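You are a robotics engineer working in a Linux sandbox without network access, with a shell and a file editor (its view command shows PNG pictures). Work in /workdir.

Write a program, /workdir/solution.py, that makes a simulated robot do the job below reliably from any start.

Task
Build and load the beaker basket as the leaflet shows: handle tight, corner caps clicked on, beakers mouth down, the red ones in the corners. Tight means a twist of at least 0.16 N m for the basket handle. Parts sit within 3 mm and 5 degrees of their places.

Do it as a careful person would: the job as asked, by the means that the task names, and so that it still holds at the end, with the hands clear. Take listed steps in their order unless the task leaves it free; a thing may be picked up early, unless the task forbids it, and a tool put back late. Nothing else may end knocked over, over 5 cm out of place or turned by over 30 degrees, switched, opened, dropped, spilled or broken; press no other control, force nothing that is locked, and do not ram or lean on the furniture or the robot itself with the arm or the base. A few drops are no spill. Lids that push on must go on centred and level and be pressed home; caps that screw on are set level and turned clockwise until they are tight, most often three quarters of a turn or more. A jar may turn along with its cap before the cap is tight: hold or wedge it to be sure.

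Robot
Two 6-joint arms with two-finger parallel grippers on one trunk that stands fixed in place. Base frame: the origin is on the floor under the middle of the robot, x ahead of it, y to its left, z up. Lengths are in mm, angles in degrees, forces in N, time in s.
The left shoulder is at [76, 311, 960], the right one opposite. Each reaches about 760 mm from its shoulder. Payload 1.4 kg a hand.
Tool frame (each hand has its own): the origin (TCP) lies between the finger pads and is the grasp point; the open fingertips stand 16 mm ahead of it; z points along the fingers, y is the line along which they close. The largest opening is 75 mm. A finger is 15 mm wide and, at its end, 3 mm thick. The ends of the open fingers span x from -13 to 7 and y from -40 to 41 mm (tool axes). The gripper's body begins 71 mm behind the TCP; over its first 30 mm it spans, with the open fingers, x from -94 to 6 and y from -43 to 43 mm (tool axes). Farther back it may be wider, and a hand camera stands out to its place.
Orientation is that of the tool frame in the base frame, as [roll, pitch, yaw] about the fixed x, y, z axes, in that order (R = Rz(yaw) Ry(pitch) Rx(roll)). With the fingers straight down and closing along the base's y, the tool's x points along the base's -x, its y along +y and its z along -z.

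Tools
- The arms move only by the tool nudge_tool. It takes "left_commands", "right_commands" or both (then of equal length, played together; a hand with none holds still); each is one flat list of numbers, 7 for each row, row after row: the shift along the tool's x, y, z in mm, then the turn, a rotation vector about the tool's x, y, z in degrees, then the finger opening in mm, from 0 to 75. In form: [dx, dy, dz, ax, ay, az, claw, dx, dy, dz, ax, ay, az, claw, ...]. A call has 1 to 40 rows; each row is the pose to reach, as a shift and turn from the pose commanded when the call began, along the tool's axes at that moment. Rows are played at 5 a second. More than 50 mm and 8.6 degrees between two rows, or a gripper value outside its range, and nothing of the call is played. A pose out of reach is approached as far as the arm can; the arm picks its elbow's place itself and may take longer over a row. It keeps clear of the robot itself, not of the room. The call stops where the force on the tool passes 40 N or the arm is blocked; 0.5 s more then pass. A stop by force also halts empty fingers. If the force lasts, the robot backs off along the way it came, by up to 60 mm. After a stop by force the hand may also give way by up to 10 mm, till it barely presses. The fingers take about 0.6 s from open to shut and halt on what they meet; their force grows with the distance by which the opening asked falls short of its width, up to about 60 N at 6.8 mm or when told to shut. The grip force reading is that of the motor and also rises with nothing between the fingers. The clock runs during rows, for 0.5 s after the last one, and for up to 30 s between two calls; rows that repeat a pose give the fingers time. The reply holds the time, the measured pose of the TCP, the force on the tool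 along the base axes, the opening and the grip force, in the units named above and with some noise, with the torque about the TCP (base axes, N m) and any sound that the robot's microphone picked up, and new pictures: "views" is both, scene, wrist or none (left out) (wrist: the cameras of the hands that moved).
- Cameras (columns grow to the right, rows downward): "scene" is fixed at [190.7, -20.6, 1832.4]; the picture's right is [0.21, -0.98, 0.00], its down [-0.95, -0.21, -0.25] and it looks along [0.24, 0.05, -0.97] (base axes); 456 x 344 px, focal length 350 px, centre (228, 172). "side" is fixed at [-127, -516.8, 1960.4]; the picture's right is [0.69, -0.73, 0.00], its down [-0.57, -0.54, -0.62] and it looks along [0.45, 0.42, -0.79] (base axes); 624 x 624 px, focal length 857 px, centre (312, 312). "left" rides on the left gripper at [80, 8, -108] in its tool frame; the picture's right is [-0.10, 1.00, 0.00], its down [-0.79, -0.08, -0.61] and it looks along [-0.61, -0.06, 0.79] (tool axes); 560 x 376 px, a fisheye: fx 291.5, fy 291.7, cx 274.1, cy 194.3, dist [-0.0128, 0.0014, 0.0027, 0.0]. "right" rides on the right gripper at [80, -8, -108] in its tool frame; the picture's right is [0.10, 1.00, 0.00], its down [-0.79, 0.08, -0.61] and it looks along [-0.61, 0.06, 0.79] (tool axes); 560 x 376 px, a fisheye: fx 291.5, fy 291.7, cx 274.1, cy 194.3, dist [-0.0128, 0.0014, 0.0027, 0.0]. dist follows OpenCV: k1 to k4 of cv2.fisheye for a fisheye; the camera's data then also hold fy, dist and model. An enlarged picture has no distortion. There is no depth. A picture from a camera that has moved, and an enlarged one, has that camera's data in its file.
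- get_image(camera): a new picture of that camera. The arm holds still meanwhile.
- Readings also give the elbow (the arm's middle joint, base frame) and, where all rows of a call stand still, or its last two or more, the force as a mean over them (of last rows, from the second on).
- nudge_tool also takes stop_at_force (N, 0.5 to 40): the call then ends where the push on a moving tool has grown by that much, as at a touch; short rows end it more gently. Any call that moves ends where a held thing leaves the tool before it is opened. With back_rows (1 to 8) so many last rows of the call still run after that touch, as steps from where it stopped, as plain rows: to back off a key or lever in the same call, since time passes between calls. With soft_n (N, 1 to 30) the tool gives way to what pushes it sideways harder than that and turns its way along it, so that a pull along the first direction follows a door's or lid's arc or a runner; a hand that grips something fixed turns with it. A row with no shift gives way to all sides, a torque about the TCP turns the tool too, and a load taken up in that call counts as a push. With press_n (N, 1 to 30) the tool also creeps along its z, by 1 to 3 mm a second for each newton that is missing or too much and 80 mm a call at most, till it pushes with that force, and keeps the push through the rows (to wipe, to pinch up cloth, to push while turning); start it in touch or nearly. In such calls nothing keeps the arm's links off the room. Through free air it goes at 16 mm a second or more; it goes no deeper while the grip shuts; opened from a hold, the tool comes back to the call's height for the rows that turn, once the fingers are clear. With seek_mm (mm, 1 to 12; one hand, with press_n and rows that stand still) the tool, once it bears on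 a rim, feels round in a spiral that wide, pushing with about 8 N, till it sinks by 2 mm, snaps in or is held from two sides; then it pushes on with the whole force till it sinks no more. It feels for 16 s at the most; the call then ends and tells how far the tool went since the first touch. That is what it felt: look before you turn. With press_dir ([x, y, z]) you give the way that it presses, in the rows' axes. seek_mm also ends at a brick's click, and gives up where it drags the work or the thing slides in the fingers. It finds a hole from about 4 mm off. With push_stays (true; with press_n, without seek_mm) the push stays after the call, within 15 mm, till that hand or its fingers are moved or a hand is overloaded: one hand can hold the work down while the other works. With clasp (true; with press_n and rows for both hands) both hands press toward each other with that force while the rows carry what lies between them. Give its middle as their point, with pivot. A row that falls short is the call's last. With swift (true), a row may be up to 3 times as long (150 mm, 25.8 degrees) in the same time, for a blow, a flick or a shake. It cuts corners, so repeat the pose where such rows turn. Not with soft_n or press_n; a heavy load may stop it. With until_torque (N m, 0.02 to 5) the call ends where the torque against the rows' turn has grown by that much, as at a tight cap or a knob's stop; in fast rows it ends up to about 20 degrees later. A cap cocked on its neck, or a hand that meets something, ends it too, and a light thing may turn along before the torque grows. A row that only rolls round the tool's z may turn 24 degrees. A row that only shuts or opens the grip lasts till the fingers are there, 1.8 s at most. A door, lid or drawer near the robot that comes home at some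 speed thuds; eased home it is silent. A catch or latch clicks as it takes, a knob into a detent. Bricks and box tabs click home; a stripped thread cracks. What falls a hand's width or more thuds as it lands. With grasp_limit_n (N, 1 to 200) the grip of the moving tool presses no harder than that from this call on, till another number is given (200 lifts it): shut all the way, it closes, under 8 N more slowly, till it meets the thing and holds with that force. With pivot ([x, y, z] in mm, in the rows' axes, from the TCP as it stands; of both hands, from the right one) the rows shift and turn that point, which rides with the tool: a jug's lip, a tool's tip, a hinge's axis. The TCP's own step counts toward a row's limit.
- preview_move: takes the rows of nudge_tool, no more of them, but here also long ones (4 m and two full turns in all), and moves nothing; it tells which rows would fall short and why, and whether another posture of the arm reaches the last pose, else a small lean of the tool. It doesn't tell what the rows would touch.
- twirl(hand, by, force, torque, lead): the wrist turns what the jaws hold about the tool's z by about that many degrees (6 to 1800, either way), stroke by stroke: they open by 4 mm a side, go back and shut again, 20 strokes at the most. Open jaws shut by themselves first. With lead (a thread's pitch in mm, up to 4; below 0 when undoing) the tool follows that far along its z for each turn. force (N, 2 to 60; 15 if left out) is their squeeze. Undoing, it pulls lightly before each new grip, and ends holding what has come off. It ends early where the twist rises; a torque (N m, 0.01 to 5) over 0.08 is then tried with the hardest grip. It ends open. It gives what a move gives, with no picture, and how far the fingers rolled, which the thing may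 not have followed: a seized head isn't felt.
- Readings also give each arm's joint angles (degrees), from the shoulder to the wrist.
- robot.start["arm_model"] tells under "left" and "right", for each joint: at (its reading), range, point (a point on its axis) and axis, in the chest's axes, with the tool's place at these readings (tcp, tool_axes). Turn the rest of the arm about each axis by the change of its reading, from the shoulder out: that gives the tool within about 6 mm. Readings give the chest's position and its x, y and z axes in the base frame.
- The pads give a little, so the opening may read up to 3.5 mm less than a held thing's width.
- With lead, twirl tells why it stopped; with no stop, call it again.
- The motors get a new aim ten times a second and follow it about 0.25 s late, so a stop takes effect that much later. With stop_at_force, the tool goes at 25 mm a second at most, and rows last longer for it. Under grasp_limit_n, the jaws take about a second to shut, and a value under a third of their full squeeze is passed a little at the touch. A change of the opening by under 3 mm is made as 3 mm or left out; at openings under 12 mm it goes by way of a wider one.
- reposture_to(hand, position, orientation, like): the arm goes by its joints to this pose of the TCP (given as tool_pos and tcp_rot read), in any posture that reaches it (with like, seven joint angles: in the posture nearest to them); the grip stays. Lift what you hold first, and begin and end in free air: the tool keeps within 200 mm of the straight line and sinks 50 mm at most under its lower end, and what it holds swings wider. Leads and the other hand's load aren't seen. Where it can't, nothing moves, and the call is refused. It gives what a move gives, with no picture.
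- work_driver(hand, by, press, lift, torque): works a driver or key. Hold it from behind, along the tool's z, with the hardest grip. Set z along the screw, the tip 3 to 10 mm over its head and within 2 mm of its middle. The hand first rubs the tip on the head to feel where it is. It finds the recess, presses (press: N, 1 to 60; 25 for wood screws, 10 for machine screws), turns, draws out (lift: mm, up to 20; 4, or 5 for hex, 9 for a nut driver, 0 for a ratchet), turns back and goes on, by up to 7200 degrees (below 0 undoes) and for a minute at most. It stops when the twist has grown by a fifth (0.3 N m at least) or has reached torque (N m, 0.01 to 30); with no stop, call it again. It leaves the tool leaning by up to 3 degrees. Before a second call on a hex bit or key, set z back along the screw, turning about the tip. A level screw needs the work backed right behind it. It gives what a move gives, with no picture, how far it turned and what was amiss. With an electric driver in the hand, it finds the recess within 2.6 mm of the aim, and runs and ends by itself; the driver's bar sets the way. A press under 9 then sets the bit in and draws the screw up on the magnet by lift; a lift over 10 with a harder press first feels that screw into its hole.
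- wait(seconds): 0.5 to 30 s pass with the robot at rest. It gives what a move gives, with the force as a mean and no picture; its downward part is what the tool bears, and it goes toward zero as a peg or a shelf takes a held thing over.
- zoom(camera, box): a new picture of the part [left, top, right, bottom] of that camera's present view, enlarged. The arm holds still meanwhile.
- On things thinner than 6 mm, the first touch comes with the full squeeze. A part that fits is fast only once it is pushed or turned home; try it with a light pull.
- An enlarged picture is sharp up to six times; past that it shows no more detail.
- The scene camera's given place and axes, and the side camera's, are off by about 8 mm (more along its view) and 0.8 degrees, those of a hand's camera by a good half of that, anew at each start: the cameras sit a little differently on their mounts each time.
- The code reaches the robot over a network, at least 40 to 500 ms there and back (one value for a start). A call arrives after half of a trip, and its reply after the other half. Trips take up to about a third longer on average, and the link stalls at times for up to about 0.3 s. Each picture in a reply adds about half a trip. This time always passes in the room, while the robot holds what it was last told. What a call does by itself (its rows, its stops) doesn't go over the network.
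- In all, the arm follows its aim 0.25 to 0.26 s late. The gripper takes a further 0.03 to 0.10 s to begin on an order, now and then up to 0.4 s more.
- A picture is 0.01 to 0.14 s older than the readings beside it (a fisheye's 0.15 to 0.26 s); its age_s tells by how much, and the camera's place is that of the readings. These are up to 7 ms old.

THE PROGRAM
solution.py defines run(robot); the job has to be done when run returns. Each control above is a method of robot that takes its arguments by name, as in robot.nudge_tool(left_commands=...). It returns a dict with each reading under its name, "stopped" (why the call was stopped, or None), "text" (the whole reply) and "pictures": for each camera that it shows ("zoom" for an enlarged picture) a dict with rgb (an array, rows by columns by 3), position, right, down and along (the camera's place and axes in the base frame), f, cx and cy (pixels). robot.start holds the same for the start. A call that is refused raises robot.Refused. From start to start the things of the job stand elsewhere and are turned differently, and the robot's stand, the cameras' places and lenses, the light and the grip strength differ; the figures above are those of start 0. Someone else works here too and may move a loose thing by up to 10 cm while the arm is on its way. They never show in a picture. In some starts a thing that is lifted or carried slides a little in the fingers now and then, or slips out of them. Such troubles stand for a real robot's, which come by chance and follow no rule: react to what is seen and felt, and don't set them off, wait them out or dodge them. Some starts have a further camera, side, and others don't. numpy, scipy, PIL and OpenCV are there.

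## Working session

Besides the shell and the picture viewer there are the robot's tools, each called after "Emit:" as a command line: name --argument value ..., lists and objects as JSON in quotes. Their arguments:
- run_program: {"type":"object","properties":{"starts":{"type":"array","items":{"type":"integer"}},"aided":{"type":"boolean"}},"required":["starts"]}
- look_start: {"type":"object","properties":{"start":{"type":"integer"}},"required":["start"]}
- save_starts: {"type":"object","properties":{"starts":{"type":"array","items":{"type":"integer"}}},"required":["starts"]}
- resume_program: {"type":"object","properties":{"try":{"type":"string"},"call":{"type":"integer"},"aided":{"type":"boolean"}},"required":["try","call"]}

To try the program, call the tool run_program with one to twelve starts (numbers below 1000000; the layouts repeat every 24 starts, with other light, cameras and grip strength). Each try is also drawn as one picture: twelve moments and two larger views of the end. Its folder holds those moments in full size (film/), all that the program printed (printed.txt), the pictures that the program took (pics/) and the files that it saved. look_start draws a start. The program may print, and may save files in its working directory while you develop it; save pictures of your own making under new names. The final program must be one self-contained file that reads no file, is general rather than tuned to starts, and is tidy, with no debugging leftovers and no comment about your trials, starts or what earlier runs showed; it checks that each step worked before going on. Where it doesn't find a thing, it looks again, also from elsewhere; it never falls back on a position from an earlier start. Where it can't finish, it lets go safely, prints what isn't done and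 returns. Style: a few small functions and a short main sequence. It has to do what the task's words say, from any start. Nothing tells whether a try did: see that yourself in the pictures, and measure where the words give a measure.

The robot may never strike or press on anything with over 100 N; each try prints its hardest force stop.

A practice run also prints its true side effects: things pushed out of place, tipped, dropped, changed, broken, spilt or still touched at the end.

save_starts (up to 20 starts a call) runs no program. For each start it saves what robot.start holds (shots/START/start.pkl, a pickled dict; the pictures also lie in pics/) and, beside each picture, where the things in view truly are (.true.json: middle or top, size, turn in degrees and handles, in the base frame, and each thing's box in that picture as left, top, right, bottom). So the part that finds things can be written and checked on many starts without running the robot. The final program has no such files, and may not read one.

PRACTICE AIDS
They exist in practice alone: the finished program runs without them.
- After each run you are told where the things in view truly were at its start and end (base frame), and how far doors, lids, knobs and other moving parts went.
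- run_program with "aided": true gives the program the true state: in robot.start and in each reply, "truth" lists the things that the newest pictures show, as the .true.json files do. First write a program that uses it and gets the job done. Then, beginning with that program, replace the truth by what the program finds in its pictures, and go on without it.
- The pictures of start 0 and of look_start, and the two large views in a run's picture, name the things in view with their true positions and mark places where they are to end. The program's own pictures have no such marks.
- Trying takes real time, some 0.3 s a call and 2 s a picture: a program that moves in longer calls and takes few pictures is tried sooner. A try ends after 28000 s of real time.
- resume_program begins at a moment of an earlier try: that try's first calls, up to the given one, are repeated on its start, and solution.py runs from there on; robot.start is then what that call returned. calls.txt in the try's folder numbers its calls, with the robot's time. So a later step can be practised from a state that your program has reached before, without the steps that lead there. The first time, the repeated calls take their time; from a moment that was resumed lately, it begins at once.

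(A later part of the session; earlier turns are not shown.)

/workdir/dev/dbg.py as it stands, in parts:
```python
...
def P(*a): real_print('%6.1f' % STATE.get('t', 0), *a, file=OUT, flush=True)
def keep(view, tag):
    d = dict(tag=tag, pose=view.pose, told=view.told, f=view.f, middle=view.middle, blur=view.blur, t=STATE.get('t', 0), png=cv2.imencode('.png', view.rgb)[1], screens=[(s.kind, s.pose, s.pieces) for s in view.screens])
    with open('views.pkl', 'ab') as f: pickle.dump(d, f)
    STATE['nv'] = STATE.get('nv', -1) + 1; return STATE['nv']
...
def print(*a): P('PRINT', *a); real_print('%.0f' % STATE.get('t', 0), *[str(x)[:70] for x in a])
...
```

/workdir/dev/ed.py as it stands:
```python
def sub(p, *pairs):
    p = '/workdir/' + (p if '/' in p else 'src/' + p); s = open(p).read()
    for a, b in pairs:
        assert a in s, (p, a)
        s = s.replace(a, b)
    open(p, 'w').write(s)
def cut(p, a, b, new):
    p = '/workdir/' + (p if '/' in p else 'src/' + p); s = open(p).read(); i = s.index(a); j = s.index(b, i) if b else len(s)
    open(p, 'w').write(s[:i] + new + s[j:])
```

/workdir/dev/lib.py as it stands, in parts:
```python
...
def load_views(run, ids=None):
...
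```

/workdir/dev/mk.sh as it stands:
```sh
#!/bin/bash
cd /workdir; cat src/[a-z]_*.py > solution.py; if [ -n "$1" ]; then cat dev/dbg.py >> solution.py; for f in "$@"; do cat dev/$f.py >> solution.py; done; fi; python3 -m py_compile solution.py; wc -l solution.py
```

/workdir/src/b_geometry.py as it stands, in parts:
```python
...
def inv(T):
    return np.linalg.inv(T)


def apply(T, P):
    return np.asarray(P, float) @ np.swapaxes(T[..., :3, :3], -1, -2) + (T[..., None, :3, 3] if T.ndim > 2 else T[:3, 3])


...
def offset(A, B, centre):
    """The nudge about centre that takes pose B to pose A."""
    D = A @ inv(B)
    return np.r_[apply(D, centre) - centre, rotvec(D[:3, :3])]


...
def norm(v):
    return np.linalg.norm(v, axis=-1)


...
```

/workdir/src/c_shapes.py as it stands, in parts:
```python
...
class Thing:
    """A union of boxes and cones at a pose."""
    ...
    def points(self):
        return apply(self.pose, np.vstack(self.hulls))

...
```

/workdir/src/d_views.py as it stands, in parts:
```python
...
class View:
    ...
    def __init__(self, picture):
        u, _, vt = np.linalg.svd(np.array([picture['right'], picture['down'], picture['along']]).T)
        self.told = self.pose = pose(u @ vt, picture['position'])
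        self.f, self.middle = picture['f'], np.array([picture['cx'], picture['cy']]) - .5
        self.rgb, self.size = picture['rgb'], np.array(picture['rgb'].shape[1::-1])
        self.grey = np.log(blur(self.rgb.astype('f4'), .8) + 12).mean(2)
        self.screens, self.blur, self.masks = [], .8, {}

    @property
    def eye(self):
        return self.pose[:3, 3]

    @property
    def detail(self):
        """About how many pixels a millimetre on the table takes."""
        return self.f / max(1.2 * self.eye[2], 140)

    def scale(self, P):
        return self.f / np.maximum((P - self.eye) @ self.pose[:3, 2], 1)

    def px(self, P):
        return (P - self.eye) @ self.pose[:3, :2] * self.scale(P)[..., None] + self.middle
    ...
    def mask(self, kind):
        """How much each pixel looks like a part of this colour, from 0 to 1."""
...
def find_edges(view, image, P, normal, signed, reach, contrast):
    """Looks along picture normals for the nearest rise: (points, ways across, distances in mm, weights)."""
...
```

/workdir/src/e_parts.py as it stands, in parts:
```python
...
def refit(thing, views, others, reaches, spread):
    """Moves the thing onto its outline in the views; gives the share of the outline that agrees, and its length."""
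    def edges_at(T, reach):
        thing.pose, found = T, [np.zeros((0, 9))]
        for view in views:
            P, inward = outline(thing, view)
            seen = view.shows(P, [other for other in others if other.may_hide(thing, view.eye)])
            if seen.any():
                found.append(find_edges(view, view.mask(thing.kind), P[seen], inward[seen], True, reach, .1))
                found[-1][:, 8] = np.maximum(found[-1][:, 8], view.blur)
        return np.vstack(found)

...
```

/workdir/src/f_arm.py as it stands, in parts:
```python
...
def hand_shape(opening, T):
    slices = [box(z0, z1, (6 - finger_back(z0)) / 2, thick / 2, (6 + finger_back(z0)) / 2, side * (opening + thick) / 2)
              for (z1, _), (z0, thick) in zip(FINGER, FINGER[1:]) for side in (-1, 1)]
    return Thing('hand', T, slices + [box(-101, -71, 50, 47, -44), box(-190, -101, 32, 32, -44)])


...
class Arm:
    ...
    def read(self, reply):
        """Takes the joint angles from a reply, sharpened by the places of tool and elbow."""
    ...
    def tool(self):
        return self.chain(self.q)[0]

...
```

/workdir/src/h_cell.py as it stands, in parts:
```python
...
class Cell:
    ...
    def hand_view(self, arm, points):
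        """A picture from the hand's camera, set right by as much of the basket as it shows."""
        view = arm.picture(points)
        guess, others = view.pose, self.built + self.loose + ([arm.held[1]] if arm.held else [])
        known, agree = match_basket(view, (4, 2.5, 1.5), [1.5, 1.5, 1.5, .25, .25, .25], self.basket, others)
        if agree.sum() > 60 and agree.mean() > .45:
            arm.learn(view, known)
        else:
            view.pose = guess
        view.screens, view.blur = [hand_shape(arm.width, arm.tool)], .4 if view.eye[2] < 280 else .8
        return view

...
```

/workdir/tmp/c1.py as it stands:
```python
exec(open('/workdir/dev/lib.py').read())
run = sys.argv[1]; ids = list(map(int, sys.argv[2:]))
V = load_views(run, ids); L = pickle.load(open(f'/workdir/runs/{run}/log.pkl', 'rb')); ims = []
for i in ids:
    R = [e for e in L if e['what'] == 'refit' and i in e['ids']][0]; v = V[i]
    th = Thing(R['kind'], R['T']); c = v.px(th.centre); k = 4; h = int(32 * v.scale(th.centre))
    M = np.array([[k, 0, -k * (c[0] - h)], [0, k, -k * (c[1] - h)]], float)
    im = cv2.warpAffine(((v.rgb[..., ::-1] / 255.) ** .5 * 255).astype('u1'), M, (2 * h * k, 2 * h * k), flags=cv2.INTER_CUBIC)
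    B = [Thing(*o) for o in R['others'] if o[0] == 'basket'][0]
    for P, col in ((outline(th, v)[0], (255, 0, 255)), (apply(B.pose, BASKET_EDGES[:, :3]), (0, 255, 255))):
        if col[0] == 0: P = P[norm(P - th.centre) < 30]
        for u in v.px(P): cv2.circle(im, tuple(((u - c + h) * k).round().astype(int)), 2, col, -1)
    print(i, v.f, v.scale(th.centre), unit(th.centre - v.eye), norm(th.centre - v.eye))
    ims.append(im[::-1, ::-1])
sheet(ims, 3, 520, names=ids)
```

View /workdir/tmp/a.png

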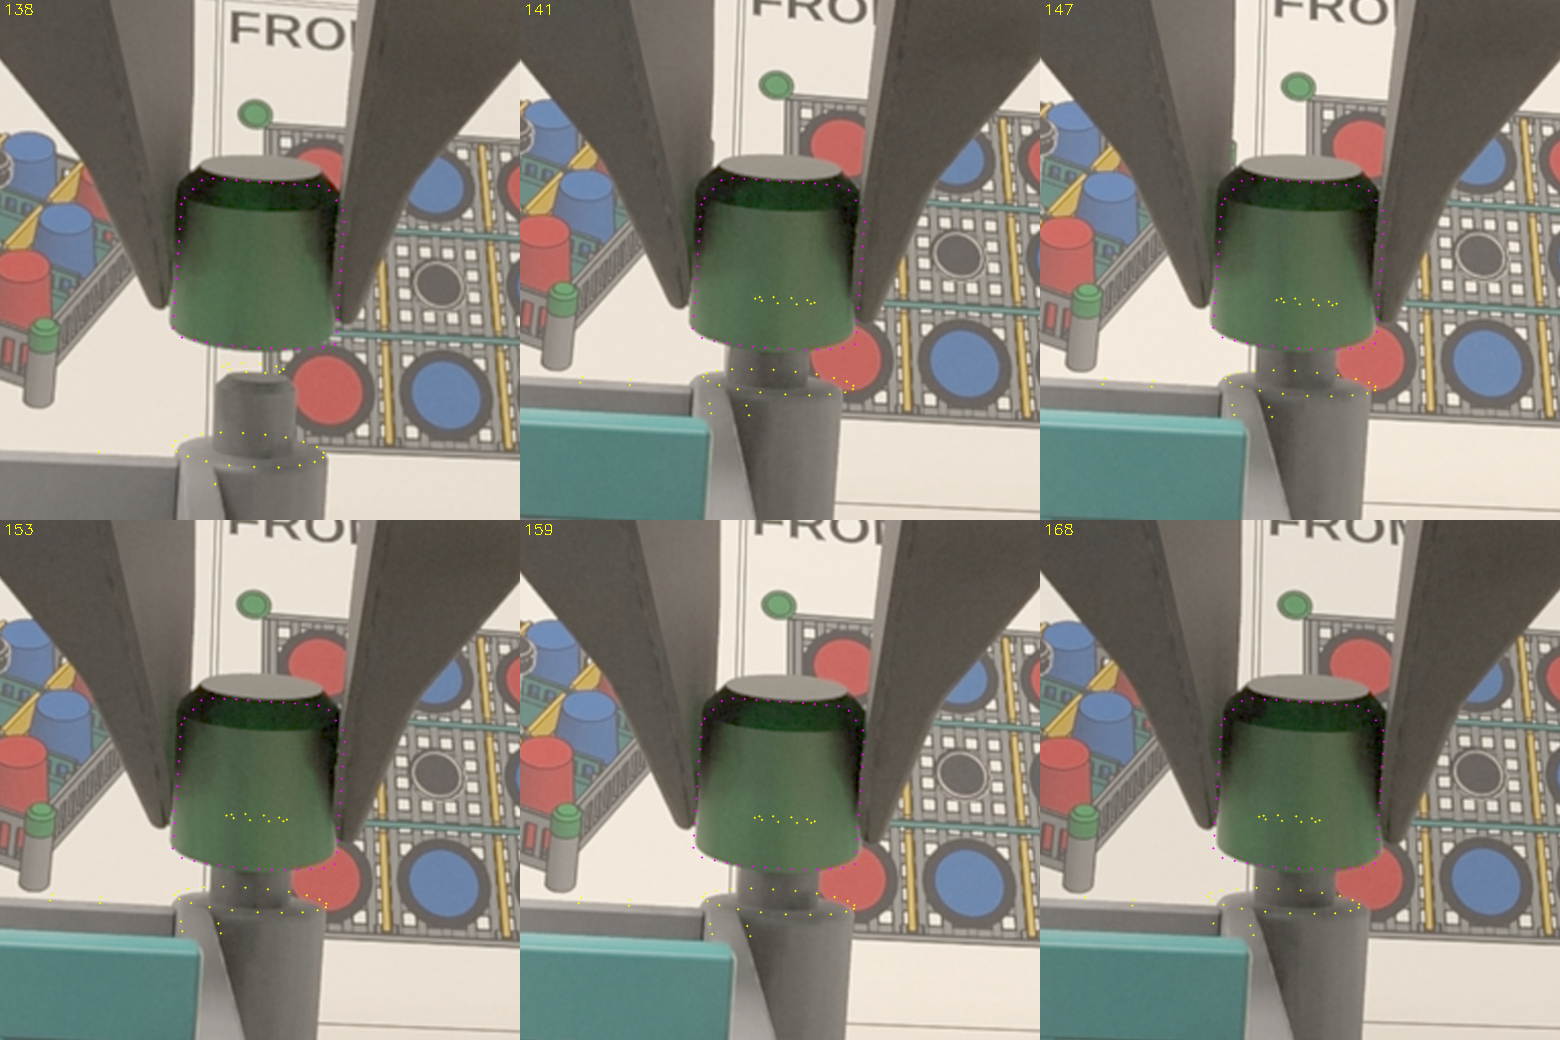

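```bash
cd /workdir && grep -v "learn\|stops so far" runs/020_start2/out.txt | awk '/PLAN green/{n++} /PLAN red|PLAN blue/{exit} n>=1' | cut -c1-170 | grep -v "align\|CHECKP\|grip" | head -90
```

```text
 632.2 PLAN green [102.37 -98.4   50.  ]  right from [-172.9    83.59   10.17] tilt 35 cost 4.6 at [ 0.   0.  12.5] rooms [13.01  6.45] open 40.0 q [ 55.  37. 114.  -5.  
 638.1   BASKET [ 2.57  1.72 -0.77] share 0.81 0.81 1
 638.1   refit green [129, 130, 131] 0.78 126 at [-172.4    83.61   10.04] moved [ 0.51  0.02 -0.12 -0.    0.04  0.08]
 640.6   line [-173.77   83.6    35.86] err [-1.37 -0.   -1.18 -0.2   0.11 -0.31]
 643.9   line [-173.49   82.22   10.32] err [-1.11 -1.41 -2.7  -0.38  0.26 -0.18]
 649.3   line [-170.54   82.98   62.2 ] err [ 2.   -0.74 -0.33 -0.27 -0.27  0.28]
 655.1   refit green [132, 133, 134] 0.63 50 at [  97.33 -102.26   83.85] moved [ 0.29  0.01  0.38  0.07  0.23 -0.  ]
 655.1   refit green [132, 133, 134] 0.64 60 at [  97.31 -102.74   83.56] moved [ 0.27 -0.47  0.07  0.43  2.71 -0.03]
 657.5   line [101.52 -98.6   66.74] err [ 0.3   1.01  1.74  0.17 -0.16 -0.21]
 659.1   refit green [135, 136, 137] 0.62 56 at [101.88 -99.66  76.48] moved [ 0.51  0.07 -0.21  0.08  0.35 -0.  ]
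 659.1   refit green [135, 136, 137] 0.63 71 at [101.9  -99.77  76.41] moved [ 0.52 -0.03 -0.29  0.3   1.66 -0.01]
 661.4   line [101.62 -99.55  56.73] err [ 0.38  0.04  2.73  0.29 -0.33 -0.26]
 666.7   push [-0. -0. -2.] [101.62 -99.55  56.73] -> [101.14 -99.74  52.34] F [-1.3 -1.8  3.3] 
 666.7   refit green [138, 139, 140] 0.65 61 at [100.76 -99.61  61.23] moved [-0.37  0.14 -0.6   0.09  0.28  0.  ]
 666.7   refit green [138, 139, 140] 0.45 71 at [ 101.55 -101.1    58.93] moved [-0.34 -1.21 -2.98  2.59 14.95  0.01]
 670.1   push [ -0.  -0. -10.] [100.72 -99.58  51.73] -> [100.77 -98.66  51.47] F [-1.6 -2.3 11.3] 
 672.5 KEY heard 'snap'
 674.0   push [ -0.  -0. -17.] [100.77 -98.66  51.47] -> [100.39 -98.56  50.33] F [-1.8 -0.4 18.2] snap
 677.2   line [101.15 -98.65 105.83] err [ 0.5   0.16 -1.34  0.01  0.   -0.05]
 677.2   refit green [141, 142, 143] 0.88 132 at [101.44 -99.63  59.64] moved [ 1.01 -1.08 -0.2  -0.02  0.01  0.32]
 677.2   TRUE corner cap [ 101. -100.   60.] yaw 140.0 tilt 0
 677.2   SITS green [ 0.22 -0.01  0.14] tilt 0.3
 677.2 PLAN green [103.9  100.37  50.  ]  left from [-154.73  -85.24    9.16] tilt 40 cost 4.7 at [ 0.   0.  12.5] rooms [12.99  7.07] open 40.0 q [ 55.  40. 112. -12.  9
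 692.8   refit green [144, 145, 146] 0.81 119 at [-153.97  -84.58   10.54] moved [ 0.76  0.66  1.39  0.01 -0.01  0.09]
 695.2   line [-155.3   -84.02   35.8 ] err [-1.33  0.56 -1.74 -0.05  0.26 -0.24]
 701.6   line [-154.9   -84.51   12.18] err [-0.93  0.06 -1.37 -0.15  0.11 -0.11]
 705.2   line [-155.8   -84.32   61.05] err [-1.24  0.76 -1.98  0.26  0.14 -0.14]
 711.0   refit green [147, 148, 149] 0.73 63 at [101.8  104.08  82.92] moved [ 0.85  0.04  0.25 -0.12  0.61  0.01]
 711.0   refit green [147, 148, 149] 0.75 75 at [101.94 103.73  82.46] moved [ 0.96 -0.32 -0.28 -0.8   4.67  0.04]
 714.6   refit green [150, 151, 152] 0.75 65 at [104.39  99.95  76.44] moved [ 0.18 -0.29 -0.07 -0.14  0.74 -0.01]
 714.6   refit green [150, 151, 152] 0.75 72 at [104.4   99.66  76.14] moved [ 0.16 -0.58 -0.37 -0.64  3.78 -0.03]
 717.2   line [104.08 100.82  54.39] err [ 0.18  0.44  0.39  0.11  0.27 -0.22]
 722.6   push [-0. -0. -2.] [104.08 100.82  54.39] -> [103.92 101.44  51.13] F [ 2.1 -1.5  3.5] 
 722.6   refit green [153, 154, 155] 0.60 74 at [103.33 101.03  60.42] moved [-0.67 -0.37 -0.22  0.04 -0.31 -0.  ]
 722.6   refit green [153, 154, 155] 0.44 69 at [105.74 101.86  58.91] moved [ 1.62  0.45 -1.85 -0.67  4.2   0.03]
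 726.0   push [ -0.  -0. -10.] [103.3  101.08  50.92] -> [103.15  99.7   50.56] F [-3.6  1.  11.1] 
 728.4 KEY heard 'snap'
 729.7   push [ -0.  -0. -17.] [103.15  99.7   50.56] -> [102.48  99.4   49.4 ] F [-3.5  2.  19.2] snap
 732.7   line [101.15 101.26 102.15] err [-0.3   1.22 -3.75  0.17  0.27  0.13]
 732.7   refit green [156, 157, 158] 0.81 131 at [103.86 101.1   59.86] moved [ 1.37  1.8   0.96  0.01  0.05 -0.01]
 732.7   TRUE corner cap [104. 100.  60.] yaw 93.0 tilt 0
 732.7   SITS green [-0.04  0.73  0.36] tilt 0.7
 732.7 PLAN green [-98.76 -96.93  50.  ]  right from [-147.54 -262.64    8.83] tilt 5 cost 2.4 at [ 0.   0.  12.5] rooms [13.   8.5] open 40.0 q [  4.  28. 124.  25.  89.
 743.6   refit green [159, 160, 161] 0.72 173 at [-146.11 -262.67   10.78] moved [ 1.44 -0.04  1.96  0.05 -0.01 -0.05]
 746.0   line [-145.23 -263.65   36.06] err [ 0.89 -0.98 -1.72 -0.25  0.06  0.34]
 747.9   line [-146.99 -262.96   12.29] err [-0.89 -0.29 -1.49  0.04  0.   -0.25]
 751.5   line [-143.59 -263.15   65.35] err [ 2.5  -0.08  2.08 -0.05 -0.48  0.33]
 754.2   refit green [162, 163, 164] 0.58 69 at [-96.14 -96.65  89.96] moved [ 1.09 -0.34  0.7   0.13 -0.08 -0.01]
 754.2   refit green [162, 163, 164] 0.58 69 at [-96.14 -96.64  90.  ] moved [ 1.09 -0.33  0.75  0.3  -0.36 -0.01]
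 756.4   line [-97.86 -97.23  64.69] err [ 0.91 -0.31 -0.3   0.1  -0.24 -0.12]
 758.0   refit green [165, 166, 167] 0.52 77 at [-98.82 -95.57  74.51] moved [-0.32 -0.42  0.43  0.05  0.08 -0.  ]
 758.0   refit green [165, 166, 167] 0.50 83 at [-98.93 -95.63  74.6 ] moved [-0.44 -0.48  0.51  0.6  -0.87  0.  ]
 763.2   refit green [168, 169, 170] 0.54 68 at [-99.82 -96.92  74.4 ] moved [-0.24 -0.21  0.35  0.09 -0.05 -0.  ]
 763.2   refit green [168, 169, 170] 0.52 73 at [-99.92 -96.94  74.45] moved [-0.35 -0.23  0.39  0.78 -1.23 -0.  ]
 765.5   line [-98.23 -96.06  58.23] err [ 0.51  0.86  4.24  0.11 -0.34  0.13]
 770.9   push [-0. -0. -2.] [-98.23 -96.06  58.23] -> [-99.19 -95.84  53.03] F [-0.4  0.3  1. ] snap
 770.9   refit green [171, 172, 173] 0.53 67 at [-98.89 -96.1   62.61] moved [-0.24 -0.15  0.24  0.1  -0.07 -0.  ]
 770.9   refit green [171, 172, 173] 0.51 71 at [-98.99 -96.08  62.67] moved [-0.34 -0.14  0.29  0.9  -1.42  0.  ]
 774.3   push [ -0.  -0. -10.] [-98.91 -96.07  53.11] -> [-98.   -97.25  52.12] F [0.8 1.  9.8] 
 776.7 KEY heard 'snap'
 777.7   push [ -0.  -0. -17.] [-98.   -97.25  52.12] -> [-98.32 -96.13  50.84] F [-0.5 -1.1 19.5] snap
 780.8   line [-99.07 -96.16 103.28] err [ 0.23 -0.63 -1.89 -0.01  0.22 -0.24]
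 780.8   refit green [174, 175, 176] 0.86 167 at [-98.89 -96.86  59.56] moved [-0.59 -0.71 -0.78 -0.01 -0.1  -0.08]
 780.8   TRUE divider [  2. -30.  32.] yaw -1.0 tilt 0
 780.8   SITS green [-0.13  0.07  0.06] tilt 0.1
 780.8 PLAN green [-96.08 103.05  50.  ]  right from [ -55.77 -292.13   10.5 ] tilt 25 cost 4.1 at [ 0.   0.  12.5] rooms [12.99  5.13] open 40.0 q [ -1.  30. 123.   4.  
 784.9   refit green [177, 178, 179] 0.79 176 at [ -55.1  -291.62   10.39] moved [ 0.67  0.51 -0.11  0.06 -0.    0.07]
 787.5   line [ -55.27 -291.77   37.01] err [-0.17 -0.16 -0.38 -0.26 -0.18  0.34]
 789.2   line [ -55.05 -290.55   13.03] err [ 0.04  1.07 -0.36  0.19 -0.13  0.14]
 792.8   line [ -54.31 -290.51   63.4 ] err [ 0.79  0.41  0.51 -0.02 -0.2   0.  ]
 798.2   refit green [180, 181, 182] 0.67 69 at [-100.86  104.36   87.71] moved [ 0.73  0.2   1.85 -0.03  0.33 -0.  ]
 798.2   refit green [180, 181, 182] 0.68 68 at [-100.89  104.36   87.77] moved [ 0.75  0.2   1.89 -0.31  1.74 -0.  ]
 800.6   line [-95.93 103.03  65.87] err [ 0.15 -0.02  0.87  0.08  0.    0.17]
 800.6   refit green [183, 184, 185] 0.54 70 at [-95.03 102.25  74.56] moved [ 0.91 -0.77 -0.81  0.04 -0.3  -0.01]
 800.6   refit green [183, 184, 185] 0.54 68 at [-94.96 102.22  74.43] moved [ 1.02 -0.79 -0.91  0.49 -2.69 -0.01]
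 805.9   refit green [186, 187, 188] 0.58 66 at [-96.36 102.04  73.48] moved [-0.08 -0.64 -0.26 -0.    0.16  0.  ]
 805.9   refit green [186, 187, 188] 0.58 65 at [-96.39 102.06  73.44] moved [-0.11 -0.62 -0.29 -0.2   1.1   0.01]
 808.2   line [-96.23 103.51  57.08] err [-0.15  0.46  3.08 -0.08 -0.13  0.11]
 813.6   push [-0. -0. -2.] [-96.23 103.51  57.08] -> [-97.2  102.45  51.41] F [-1.1 -0.8  1.3] snap
 813.6   refit green [189, 190, 191] 0.61 67 at [-97.45 102.85  60.93] moved [-0.29  0.33  0.02 -0.02  0.1  -0.  ]
 813.6   refit green [189, 190, 191] 0.62 68 at [-97.44 102.83  60.89] moved [-0.28  0.31 -0.02 -0.24  1.21 -0.01]
 817.0   push [ -0.  -0. -10.] [-97.51 102.78  51.43] -> [-97.63 103.33  51.23] F [-1.3 -3.  11.1] 
 819.3 KEY heard 'snap'
 820.7   push [ -0.  -0. -17.] [-97.63 103.33  51.23] -> [-98.05 103.53  50.04] F [-1.1 -0.6 18.1] snap
 823.9   line [-98.44 105.76 103.28] err [ 0.86  1.01 -3.3  -0.05  0.12 -0.07]
 823.9   refit green [192, 193, 194] 0.60 135 at [-96.54 105.11  59.18] moved [ 1.43  1.49 -0.36 -0.02 -0.04  0.18]
 823.9   TRUE corner cap [-96. 103.  60.] yaw -147.0 tilt 0
 823.9   SITS green [-0.46  2.06 -0.32] tilt 0.8
```

```bash
cd /workdir && cat > tmp/c2.py <<'EOF'
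exec(open('/workdir/dev/lib.py').read())
for run in sys.argv[1:]:
    L = [e for e in pickle.load(open(f'/workdir/runs/{run}/log.pkl', 'rb')) if e['what'] == 'refit']
    n = 0
    for a, b in zip(L, L[1:]):
        if a['ids'] == b['ids'] and b['reaches'][0] == 14:
            n += 1
            th = Thing(a['kind'], a['T0']); da, db = offset(a['T'], a['T0'], th.centre), offset(b['T'], b['T0'], th.centre)
            if a['kind'] != 'green' and (norm(db[:3]) > 3 or norm(db[3:]) > 4 or b['share'] - a['share'] > .08) or b['share'] - a['share'] > .1: print(run, '%.0f' % a['t'], a['kind'], a['ids'][0], '%.2f %.2f' % (a['share'], b['share']), da.round(1), db.round(1))
    print(run, n)
EOF
python3 tmp/c2.py 020_start0 020_start1 020_start2 020_start5 | cut -c1-150 | head -70
```

```text
020_start0 144 yellow 9 0.81 0.86 [ 1.1  0.  -1.5  0.6  0.   0.1] [ 1.8  0.3 -2.5  0.5 -0.   0.2]
020_start0 288 teal 69 0.82 0.87 [-0.  -0.7 -3.2 -1.1  0.7  0.4] [-0.2 -0.2 -6.1 -0.3  0.5  0.1]
020_start0 354 black 87 0.61 0.60 [ 0.1  0.9  0.6 -1.4  0.2 -0. ] [-0.1  1.   3.  -0.8  0.1 -0. ]
020_start0 358 black 90 0.62 0.60 [-0.   0.4  0.6  0.   0.   0. ] [-0.1  0.6  3.8  1.2 -0.2  0. ]
020_start0 1018 green 225 0.49 0.60 [0.7 0.2 1.5 0.  0.2 0. ] [ 4.9 -0.3 -1.1  1.7 10.3  0. ]
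020_start0 2009 green 504 0.46 0.57 [ 0.6  0.   0.8  0.   0.2 -0. ] [ 2.9 -0.5 -1.3  1.7 10.5 -0.1]
020_start0 2389 green 609 0.65 0.75 [0.3 0.  0.  0.1 0.5 0. ] [ 2.2 -0.1 -0.1  0.   0.1  0. ]
020_start0 2736 green 702 0.50 0.63 [ 0.6 -0.3  1.2  0.   0.3 -0. ] [ 3.1 -0.7 -1.1  1.8 11.8 -0.1]
020_start0 226
020_start1 161 yellow 9 0.84 0.84 [ 1.1 -0.  -2.7  0.6  0.2  0.1] [ 1.2  0.  -3.   0.6  0.2  0.2]
020_start1 267 teal 48 0.85 0.85 [0.4 0.5 3.  0.5 0.3 0.3] [0.5 0.6 3.2 0.5 0.4 0.4]
020_start1 286 teal 57 0.82 0.85 [ 0.7 -0.8  0.1  0.4 -0.2 -0.2] [ 0.7 -3.   0.1  0.4 -0.2 -0.1]
020_start1 361
020_start2 169 yellow 18 0.75 0.78 [-0.2 -0.2  0.4 -0.2 -0.1 -0. ] [ 3.  -0.2  0.4 -0.1 -0.2 -0. ]
020_start2 229 teal 45 0.82 0.83 [0.6 0.8 2.5 0.4 0.5 0.2] [0.7 0.9 3.  0.3 0.5 0.3]
020_start2 272 teal 63 0.85 0.85 [0.4 1.3 2.3 0.9 0.5 0.1] [0.5 1.5 2.6 0.9 0.4 0.1]
020_start2 961 red 246 0.59 0.51 [-0.8 -0.3  0.2 -0.4  0.5 -0. ] [-4.6 -3.9 -5.6 -0.3  0.2 -0. ]
020_start2 57
020_start5 259 teal 48 0.85 0.88 [-0.5  1.9 -4.9  1.5  0.5 -0.1] [-0.4  2.7 -6.1  1.8  0.2 -0.2]
020_start5 836 green 159 0.36 0.65 [ 0.4  0.1  1.1 -0.1  0.2  0. ] [ 6.   2.5 -1.2 -1.4  3.8  0. ]
020_start5 1845 red 414 0.73 0.74 [-1.2 -0.5  0.8 -1.8  1.5  0. ] [-0.7 -0.1  0.7 -3.   2.7 -0. ]
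020_start5 2340 red 546 0.58 0.67 [ 0.6 -0.3 -0.1 -0.2  0.2 -0. ] [ 1.4  0.6 -0.7 -2.1  2.5 -0. ]
020_start5 2419 blue 570 0.76 0.81 [-0.2  0.7 -0.1  0.4 -0.   0. ] [ 1.7  2.5 -1.9 -1.6  2.5  0. ]
020_start5 2422 blue 573 0.77 0.80 [ 1.   1.1 -1.3 -1.6  1.9 -0. ] [ 1.5  1.5 -1.5 -2.6  3.1  0. ]
020_start5 2426 blue 576 0.66 0.61 [ 0.1 -0.  -0.4 -0.5  0.4  0. ] [-0.6 -0.6 -0.8 -2.7  3.2 -0. ]
020_start5 2612 red 627 0.60 0.60 [ 0.3  0.2 -0.   0.5 -0.7  0. ] [ 0.4  0.6  1.8  3.7 -4.3  0. ]
020_start5 2881 red 711 0.77 0.78 [-0.2 -0.3 -0.3 -1.8  1.7  0. ] [ 0.3  0.2 -0.8 -2.9  3.   0. ]
020_start5 2902 red 717 0.44 0.43 [-0.1  0.5 -0.4 -0.  -0.2 -0. ] [ 0.6  1.3  0.2  5.1 -6.6 -0.1]
020_start5 2953 red 732 0.49 0.50 [ 0.1  0.7 -0.5  0.7 -1.  -0. ] [ 0.9  1.6 -0.7  3.8 -4.5 -0. ]
020_start5 157
```

```bash
cd /workdir && python3 tmp/c1.py 020_start0 132 135 225 228 504 702; grep -v "learn\|stops so far" runs/020_start5/out.txt | awk '$1>810 && $1<850' | cut -c1-170
```

```text
132 566.8 3.652195874834254 [ 0.96 -0.1  -0.27] 155.37851529772257
135 581.4 3.741170923380386 [ 0.96 -0.11 -0.25] 155.6001989808301
225 569.4 3.6976609871887254 [ 0.96 -0.09 -0.25] 154.19302854369124
228 577.6 3.6353765281175914 [ 0.99 -0.1  -0.08] 159.1753201968412
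504 564.2 3.6751093308611464 [ 0.96 -0.09 -0.27] 153.72748045081806
702 571.2 3.7022499161353926 [ 0.96 -0.08 -0.28] 154.562010030634
 810.8   line [  98.04 -100.02  102.32] err [-1.26 -0.84 -4.41 -0.06  0.31 -0.08]
 810.8   refit green [153, 154, 155] 0.75 131 at [ 99.25 -98.17  59.2 ] moved [-0.63  0.81  0.84  0.   -0.04  0.06]
 810.8   TRUE corner cap [ 98. -98.  60.] yaw -164.0 tilt 0
 810.8   SITS green [ 0.77 -0.05 -0.3 ] tilt 0.4
 810.8 CHECKPOINT 565 6
 810.8 PLAN green [103.24 101.82  50.  ]  right from [  99.7  -290.19   10.86] tilt 45 cost 10.7 at [ 0.   0.  12.5] rooms [1.29 7.05] open 28.0 q [-15.  56.  79.  21.  5
 819.0   refit green [156, 157, 158] 0.82 106 at [ 101.12 -290.43    9.87] moved [ 1.42 -0.26 -0.99 -0.02 -0.02 -0.41]
 822.7   line [  99.46 -290.42   36.73] err [-1.66  0.01 -0.14 -0.38 -0.17 -0.06]
 824.4   align 2 calls [  0.49   1.32 -23.06] -> [ 0.09  0.32 -0.25  0.45  0.55  0.12]
 826.3   line [ 100.67 -290.23   12.2 ] err [-0.45  0.2  -0.67 -0.06  0.03 -0.05]
 826.3   align 0 calls [ 0.45 -0.2   0.67] -> [ 0.45 -0.2   0.67  0.06 -0.03  0.05]
 827.6   grip (0, 50) 18.1 54.0
 829.9   line [  99.97 -289.11   55.95] err [-0.74  0.95 -6.4   0.16  0.41  0.09]
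 835.7   refit green [159, 160, 161] 0.36 36 at [100.43 102.5   89.88] moved [ 0.41  0.11  1.13 -0.12  0.24  0.  ]
 835.7   refit green [159, 160, 161] 0.65 42 at [106.07 104.91  87.55] moved [ 5.95  2.48 -1.66 -1.45  3.8   0.01]
 839.5   line [102.43  99.83  56.99] err [-0.89 -2.09 -7.98 -0.64  0.52 -0.04]
```

View /workdir/tmp/a.png

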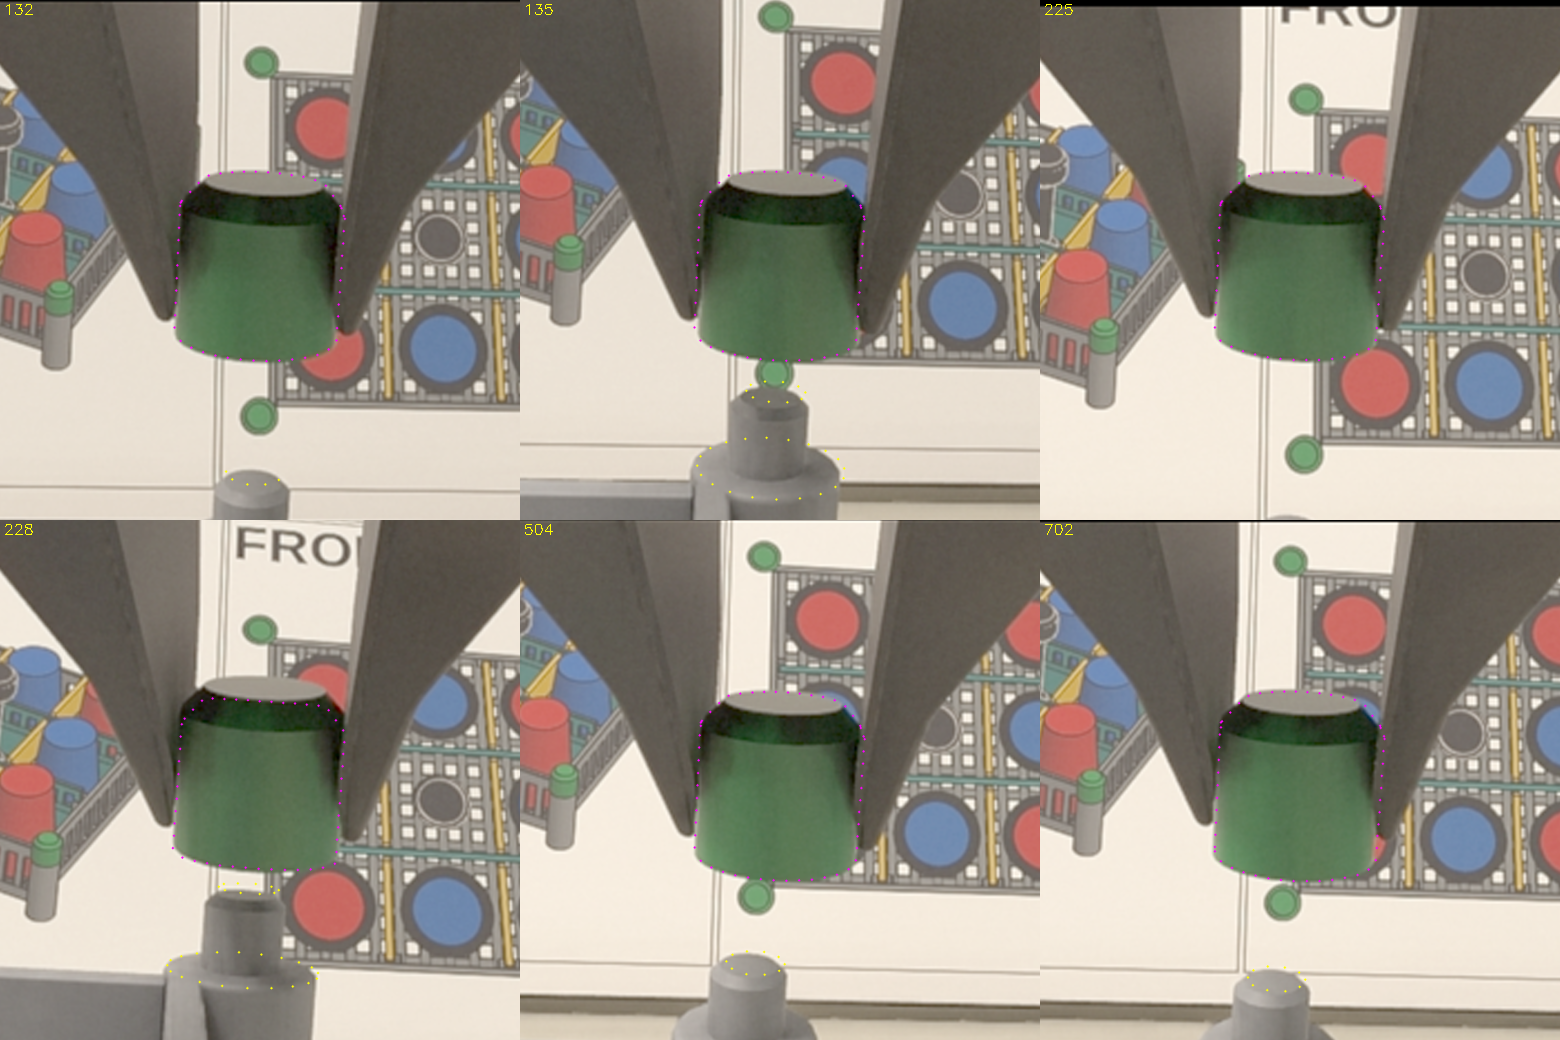

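```bash
cd /workdir && sed -i 's/h = int(32 \* v.scale/h = int((th.radius + 18) * v.scale/; s/k = 4; /k = 4 if th.radius < 20 else 2; /' tmp/c1.py && python3 tmp/c1.py 020_start5 414 570 573 627 717 732
```

```text
414 518.8 3.2696399793767212 [ 0.47  0.63 -0.62] 160.88771559076693
570 530.1 3.4495797602404346 [ 0.7   0.63 -0.34] 156.60216585721057
573 531.4 3.36200807175303 [ 0.71  0.64 -0.29] 161.38526121378214
627 559.9 3.3614363617541954 [ 0.41  0.39 -0.82] 168.26589444159615
717 513.8 3.127504618981646 [ 0.52  0.48 -0.7 ] 166.6921660359694
732 508.2 3.1248718532339184 [ 0.54  0.5  -0.68] 164.62037672841763
```

View /workdir/tmp/a.png

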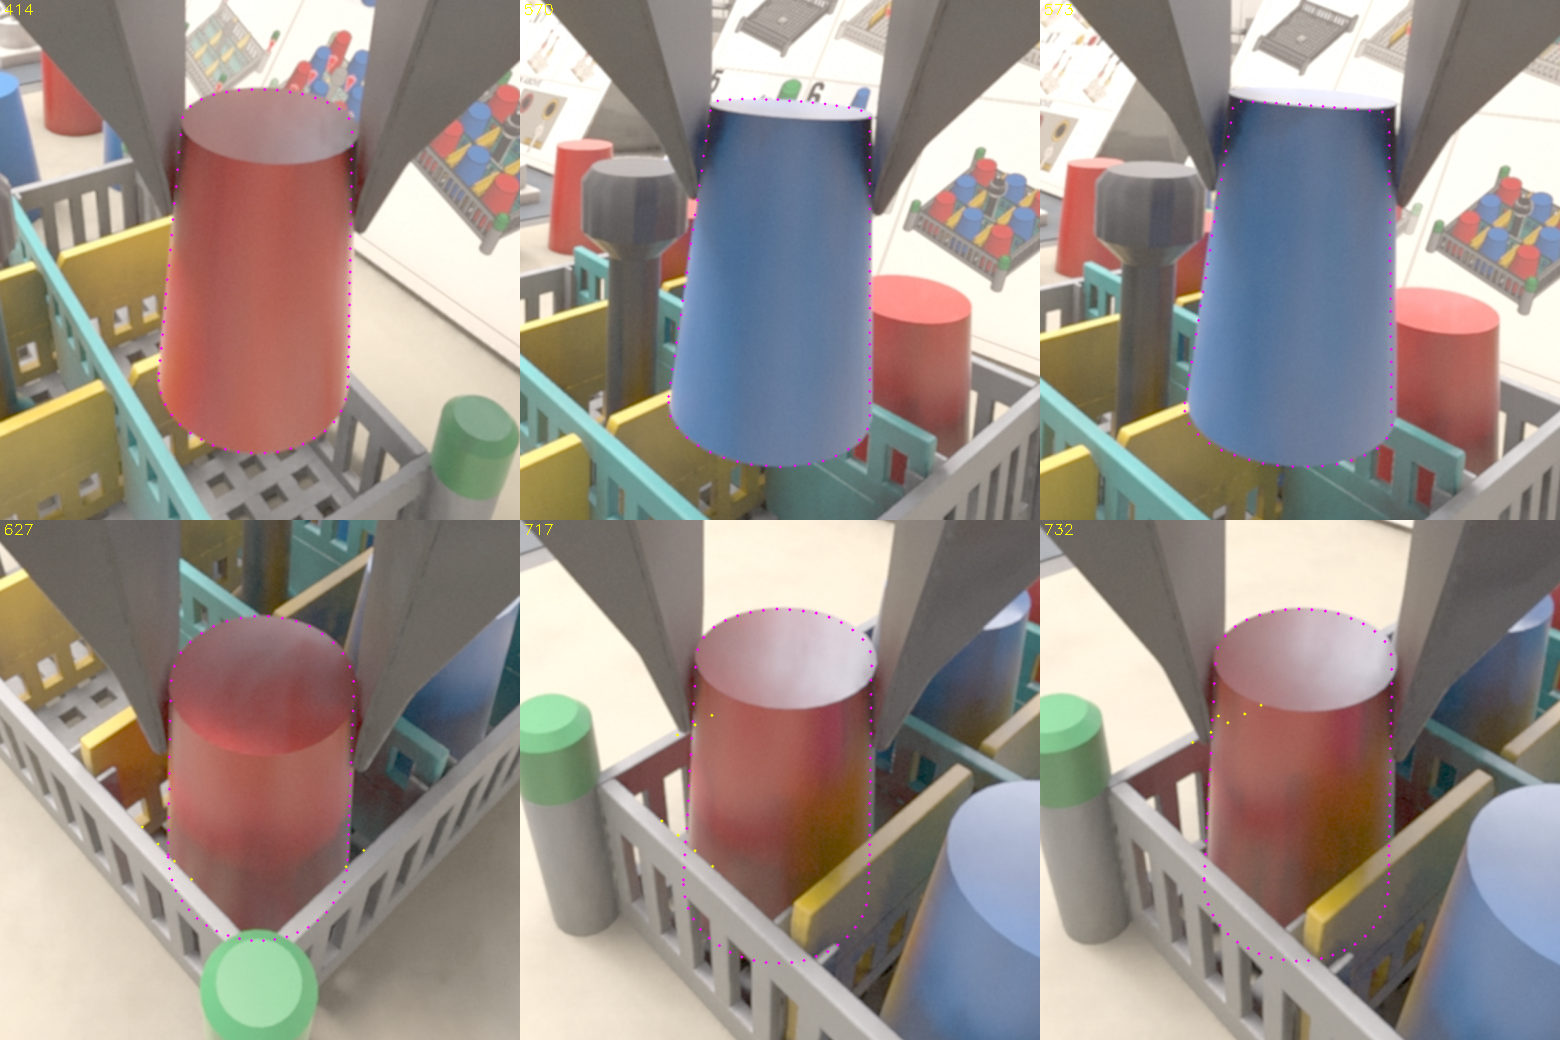

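```bash
cd /workdir
cat > tmp/e.py <<'EOF'
exec(open('/workdir/dev/ed.py').read())
sub('e_parts.py', ("""            if seen.any():
                found.append(find_edges(view, view.mask(thing.kind), P[seen], inward[seen], True, reach, .1))
                found[-1][:, 8] = np.maximum(found[-1][:, 8], view.blur)
""", """            glossy = (P[:, 2] > thing.points()[:, 2].max() - 1.5) & (thing.round and T[2, 2] > .9 and view.near and thing.kind != 'black')
            for image, some, signed in ((view.mask(thing.kind), seen & ~glossy, True), (view.grey, seen & glossy, False)):
                if some.any():
                    found.append(find_edges(view, image, P[some], inward[some], signed, reach, .1))
                    found[-1][:, 8] = np.maximum(found[-1][:, 8], .4 if view.near else .8)
"""))
sub('d_views.py', ("self.screens, self.blur, self.masks = [], .8, {}", "self.screens, self.masks = [], {}"),
 ("""    @property
    def detail(self):""", """    @property
    def near(self):
        return self.eye[2] < 280

    @property
    def detail(self):"""))
sub('h_cell.py', ("view.screens, view.blur = [hand_shape(arm.width, arm.tool)], .4 if view.eye[2] < 280 else .8", "view.screens = [hand_shape(arm.width, arm.tool)]"))
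sub('dev/dbg.py', (" blur=view.blur,", ""))
EOF
python3 tmp/e.py
cat > tmp/c3.py <<'EOF'
exec(open('/workdir/dev/lib.py').read())
run, kinds, lim = sys.argv[1], sys.argv[2].split(','), int(sys.argv[3])
L = [e for e in pickle.load(open(f'/workdir/runs/{run}/log.pkl', 'rb')) if e['what'] == 'refit' and e['kind'] in kinds]
seqs, cur = [], None
for e in L:
    if e['reaches'][0] == 7: cur = []; seqs.append(cur)
    elif e['reaches'][0] == 4 and len(e['reaches']) == 4 and cur is not None: cur.append(e)
seqs = [s[:4] for s in seqs if s][:lim]
V = load_views(run, [i for s in seqs for e in s for i in e['ids']])
for s in seqs:
    first = inv(V[s[0]['ids'][0]].screens[0].pose) @ s[0]['T0']; now = first
    for e in s:
        views = [V[i] for i in e['ids']]; tool = views[0].screens[0].pose; others = [Thing(*o) for o in e['others']]
        th = Thing(e['kind']); axes = np.kron(np.eye(2), tool[:3, :3]); out = []
        for sp, reaches in (([1.2, 1, 1.2, .3, .5, .3], (3, 2, 1.5)), ([10, 1.5, 10, 1, 8, 1], (14, 8, 4, 2, 1.5))):
            th.pose = tool @ now
            r = refit(th, views, others, reaches, axes @ np.diag(1 / np.square(sp)) @ axes.T)
            out.append((r, inv(tool) @ th.pose))
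        now = out[0][1]
        c = apply(first, Z * th.height / 2)
        print(e['kind'], e['ids'][0], ' | '.join('%.2f %3d %s' % (*r, offset(T, first, c)[[0, 1, 2, 4]].round(1)) for r, T in out))
    print()
EOF
python3 tmp/c3.py 020_start0 green 3; python3 tmp/c3.py 020_start5 green 5;  python3 tmp/c3.py 020_start2 green 4
```

```text
green 132 0.69  33 [-1.2  0.1 -0.7  0. ] | 0.48  46 [-3.5  0.6  3.1  1.4]
green 135 0.69  34 [-1.3  0.2 -0.8  0. ] | 0.56  38 [-2.8  0.4  1.8 -0.4]
green 138 0.70  31 [-1.3  0.2 -0.7  0. ] | 0.54  38 [-3.3  0.5  3.1  2.2]
green 141 0.74  31 [-1.3  0.3 -0.7 -0. ] | 0.50  39 [-3.4  0.4  3.7  2.4]

green 225 0.30  39 [-0.3 -0.1 -0.1  0. ] | 0.62  46 [-3.   0.7  1.6 -0.5]
green 228 0.65  35 [-1.4  0.  -0.9  0. ] | 0.61  45 [-3.9  0.7  4.   3. ]
green 231 0.74  34 [-1.4  0.2 -0.9 -0. ] | 0.54  37 [-2.9  0.3  2.2  0.9]
green 234 0.68  35 [-1.5  0.2 -0.9 -0. ] | 0.59  47 [-4.1  0.7  4.4  3.4]

green 315 0.73  34 [-1.   0.1 -0.6  0. ] | 0.50  36 [-2.8  0.3  2.7  2.2]
green 318 0.75  32 [-1.1  0.  -0.6  0. ] | 0.49  38 [-3.1  0.4  3.1  1.9]
green 321 0.72  32 [-1.1  0.  -0.6 -0. ] | 0.48  38 [-2.8  0.2  3.2  1.9]
green 324 0.68  32 [-1.2  0.  -0.6 -0. ] | 0.49  38 [-3.2  0.4  3.2  2.2]

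green 144 0.70  40 [-0.5 -0.1 -0.3  0. ] | 0.73  52 [-2.8  0.8  3.3 -0.8]
green 147 0.66  48 [-0.4  0.1 -0.2  0. ] | 0.68  48 [-0.2  0.2 -0.4  0.4]
green 150 0.74  44 [-0.2  0.1 -0.3  0. ] | 0.75  46 [-0.1  0.2 -0.4 -0.9]

green 159 0.57  38 [-0.8 -0.1 -0.3  0. ] | 0.63  43 [-3.7  0.2  6.1  7.3]
green 162 0.73  36 [-1.1 -0.2 -0.3  0. ] | 0.60  39 [-3.2  0.   4.8  6.2]
green 165 0.60  37 [-1.1 -0.2 -0.2  0. ] | 0.55  40 [-3.  -0.1  5.   4.6]
green 168 0.69  37 [-1.2 -0.2 -0.1  0.1] | 0.58  38 [-3.5  0.1  5.3  5.8]

green 249 0.77  97 [ 0.   0.4  0.2 -0. ] | 0.88 101 [-3.   0.4  4.3 -3.6]

green 258 0.61  53 [-0.   0.5  0.2  0. ] | 0.49  59 [-2.9 -0.1  6.7  4.8]
green 261 0.63  52 [-0.1  0.7  0.3  0. ] | 0.48  59 [-2.7  0.1  6.6  5.5]
green 264 0.62  52 [-0.1  0.9  0.4  0. ] | 0.55  54 [-2.1  0.3  5.8  5.6]
green 267 0.68  51 [-0.1  0.8  0.5  0.1] | 0.66  56 [-1.4  0.5  2.6 -0.1]

green 312 0.66  94 [-0.8  0.5 -0.9 -0. ] | 0.72 102 [ 0.5  0.4 -3.1 -3.2]
green 315 0.67 114 [-0.5  0.7 -0.9 -0. ] | 0.72 120 [ 0.7  0.6 -2.4 -3.9]
green 318 0.80 108 [-0.1  0.8 -1.  -0. ] | 0.83 112 [ 0.7  0.7 -2.1 -2.6]

green 132 0.72  52 [-0.3  0.1 -0.   0. ] | 0.76  54 [-0.3  0.1  0.2  3. ]
green 135 0.70  55 [-0.6  0.2  0.2  0. ] | 0.76  60 [-0.6  0.3  0.7  3.6]
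green 138 0.76  58 [-0.1  0.2  0.5  0. ] | 0.76  60 [-0.1  0.2  0.6  1.1]

green 147 0.82  63 [-0.5 -0.2  0.3  0. ] | 0.85  68 [-0.8 -0.3  0.6  2.5]
green 150 0.85  65 [-0.7 -0.4  0.4  0.1] | 0.83  73 [-0.8 -0.6  0.5  2.4]
green 153 0.71  74 [-0.4 -0.6  0.2  0. ] | 0.45  77 [-0.9 -0.4  3.2  6.6]

green 162 0.63  60 [-0.3  0.1 -0.3 -0. ] | 0.64  68 [-0.8 -0.8 -0.6 -0.5]
green 165 0.49  76 [-0.5 -0.1 -0.6 -0. ] | 0.55  81 [-0.4 -0.7 -1.1 -1.2]
green 168 0.49  72 [-0.5 -0.2 -1.  -0. ] | 0.56  79 [-0.  -0.9 -1.3 -1.9]
green 171 0.56  63 [-0.3 -0.2 -1.3 -0. ] | 0.57  71 [ 0.2 -0.9 -1.6 -1.9]

green 180 0.71  71 [-0.4 -0.1 -0.7  0. ] | 0.75  70 [-1.3  0.1 -1.3  2.3]
green 183 0.59  73 [-0.9 -0.2 -0.5  0. ] | 0.66  72 [-1.6 -0.9  0.1  0.3]
green 186 0.65  71 [-1.3 -0.7 -0.3  0. ] | 0.67  70 [-1.5 -1.  -0.1  0.6]
green 189 0.76  71 [-1.3 -0.9 -0.3  0. ] | 0.76  71 [-1.3 -0.9 -0.2  0.7]
```

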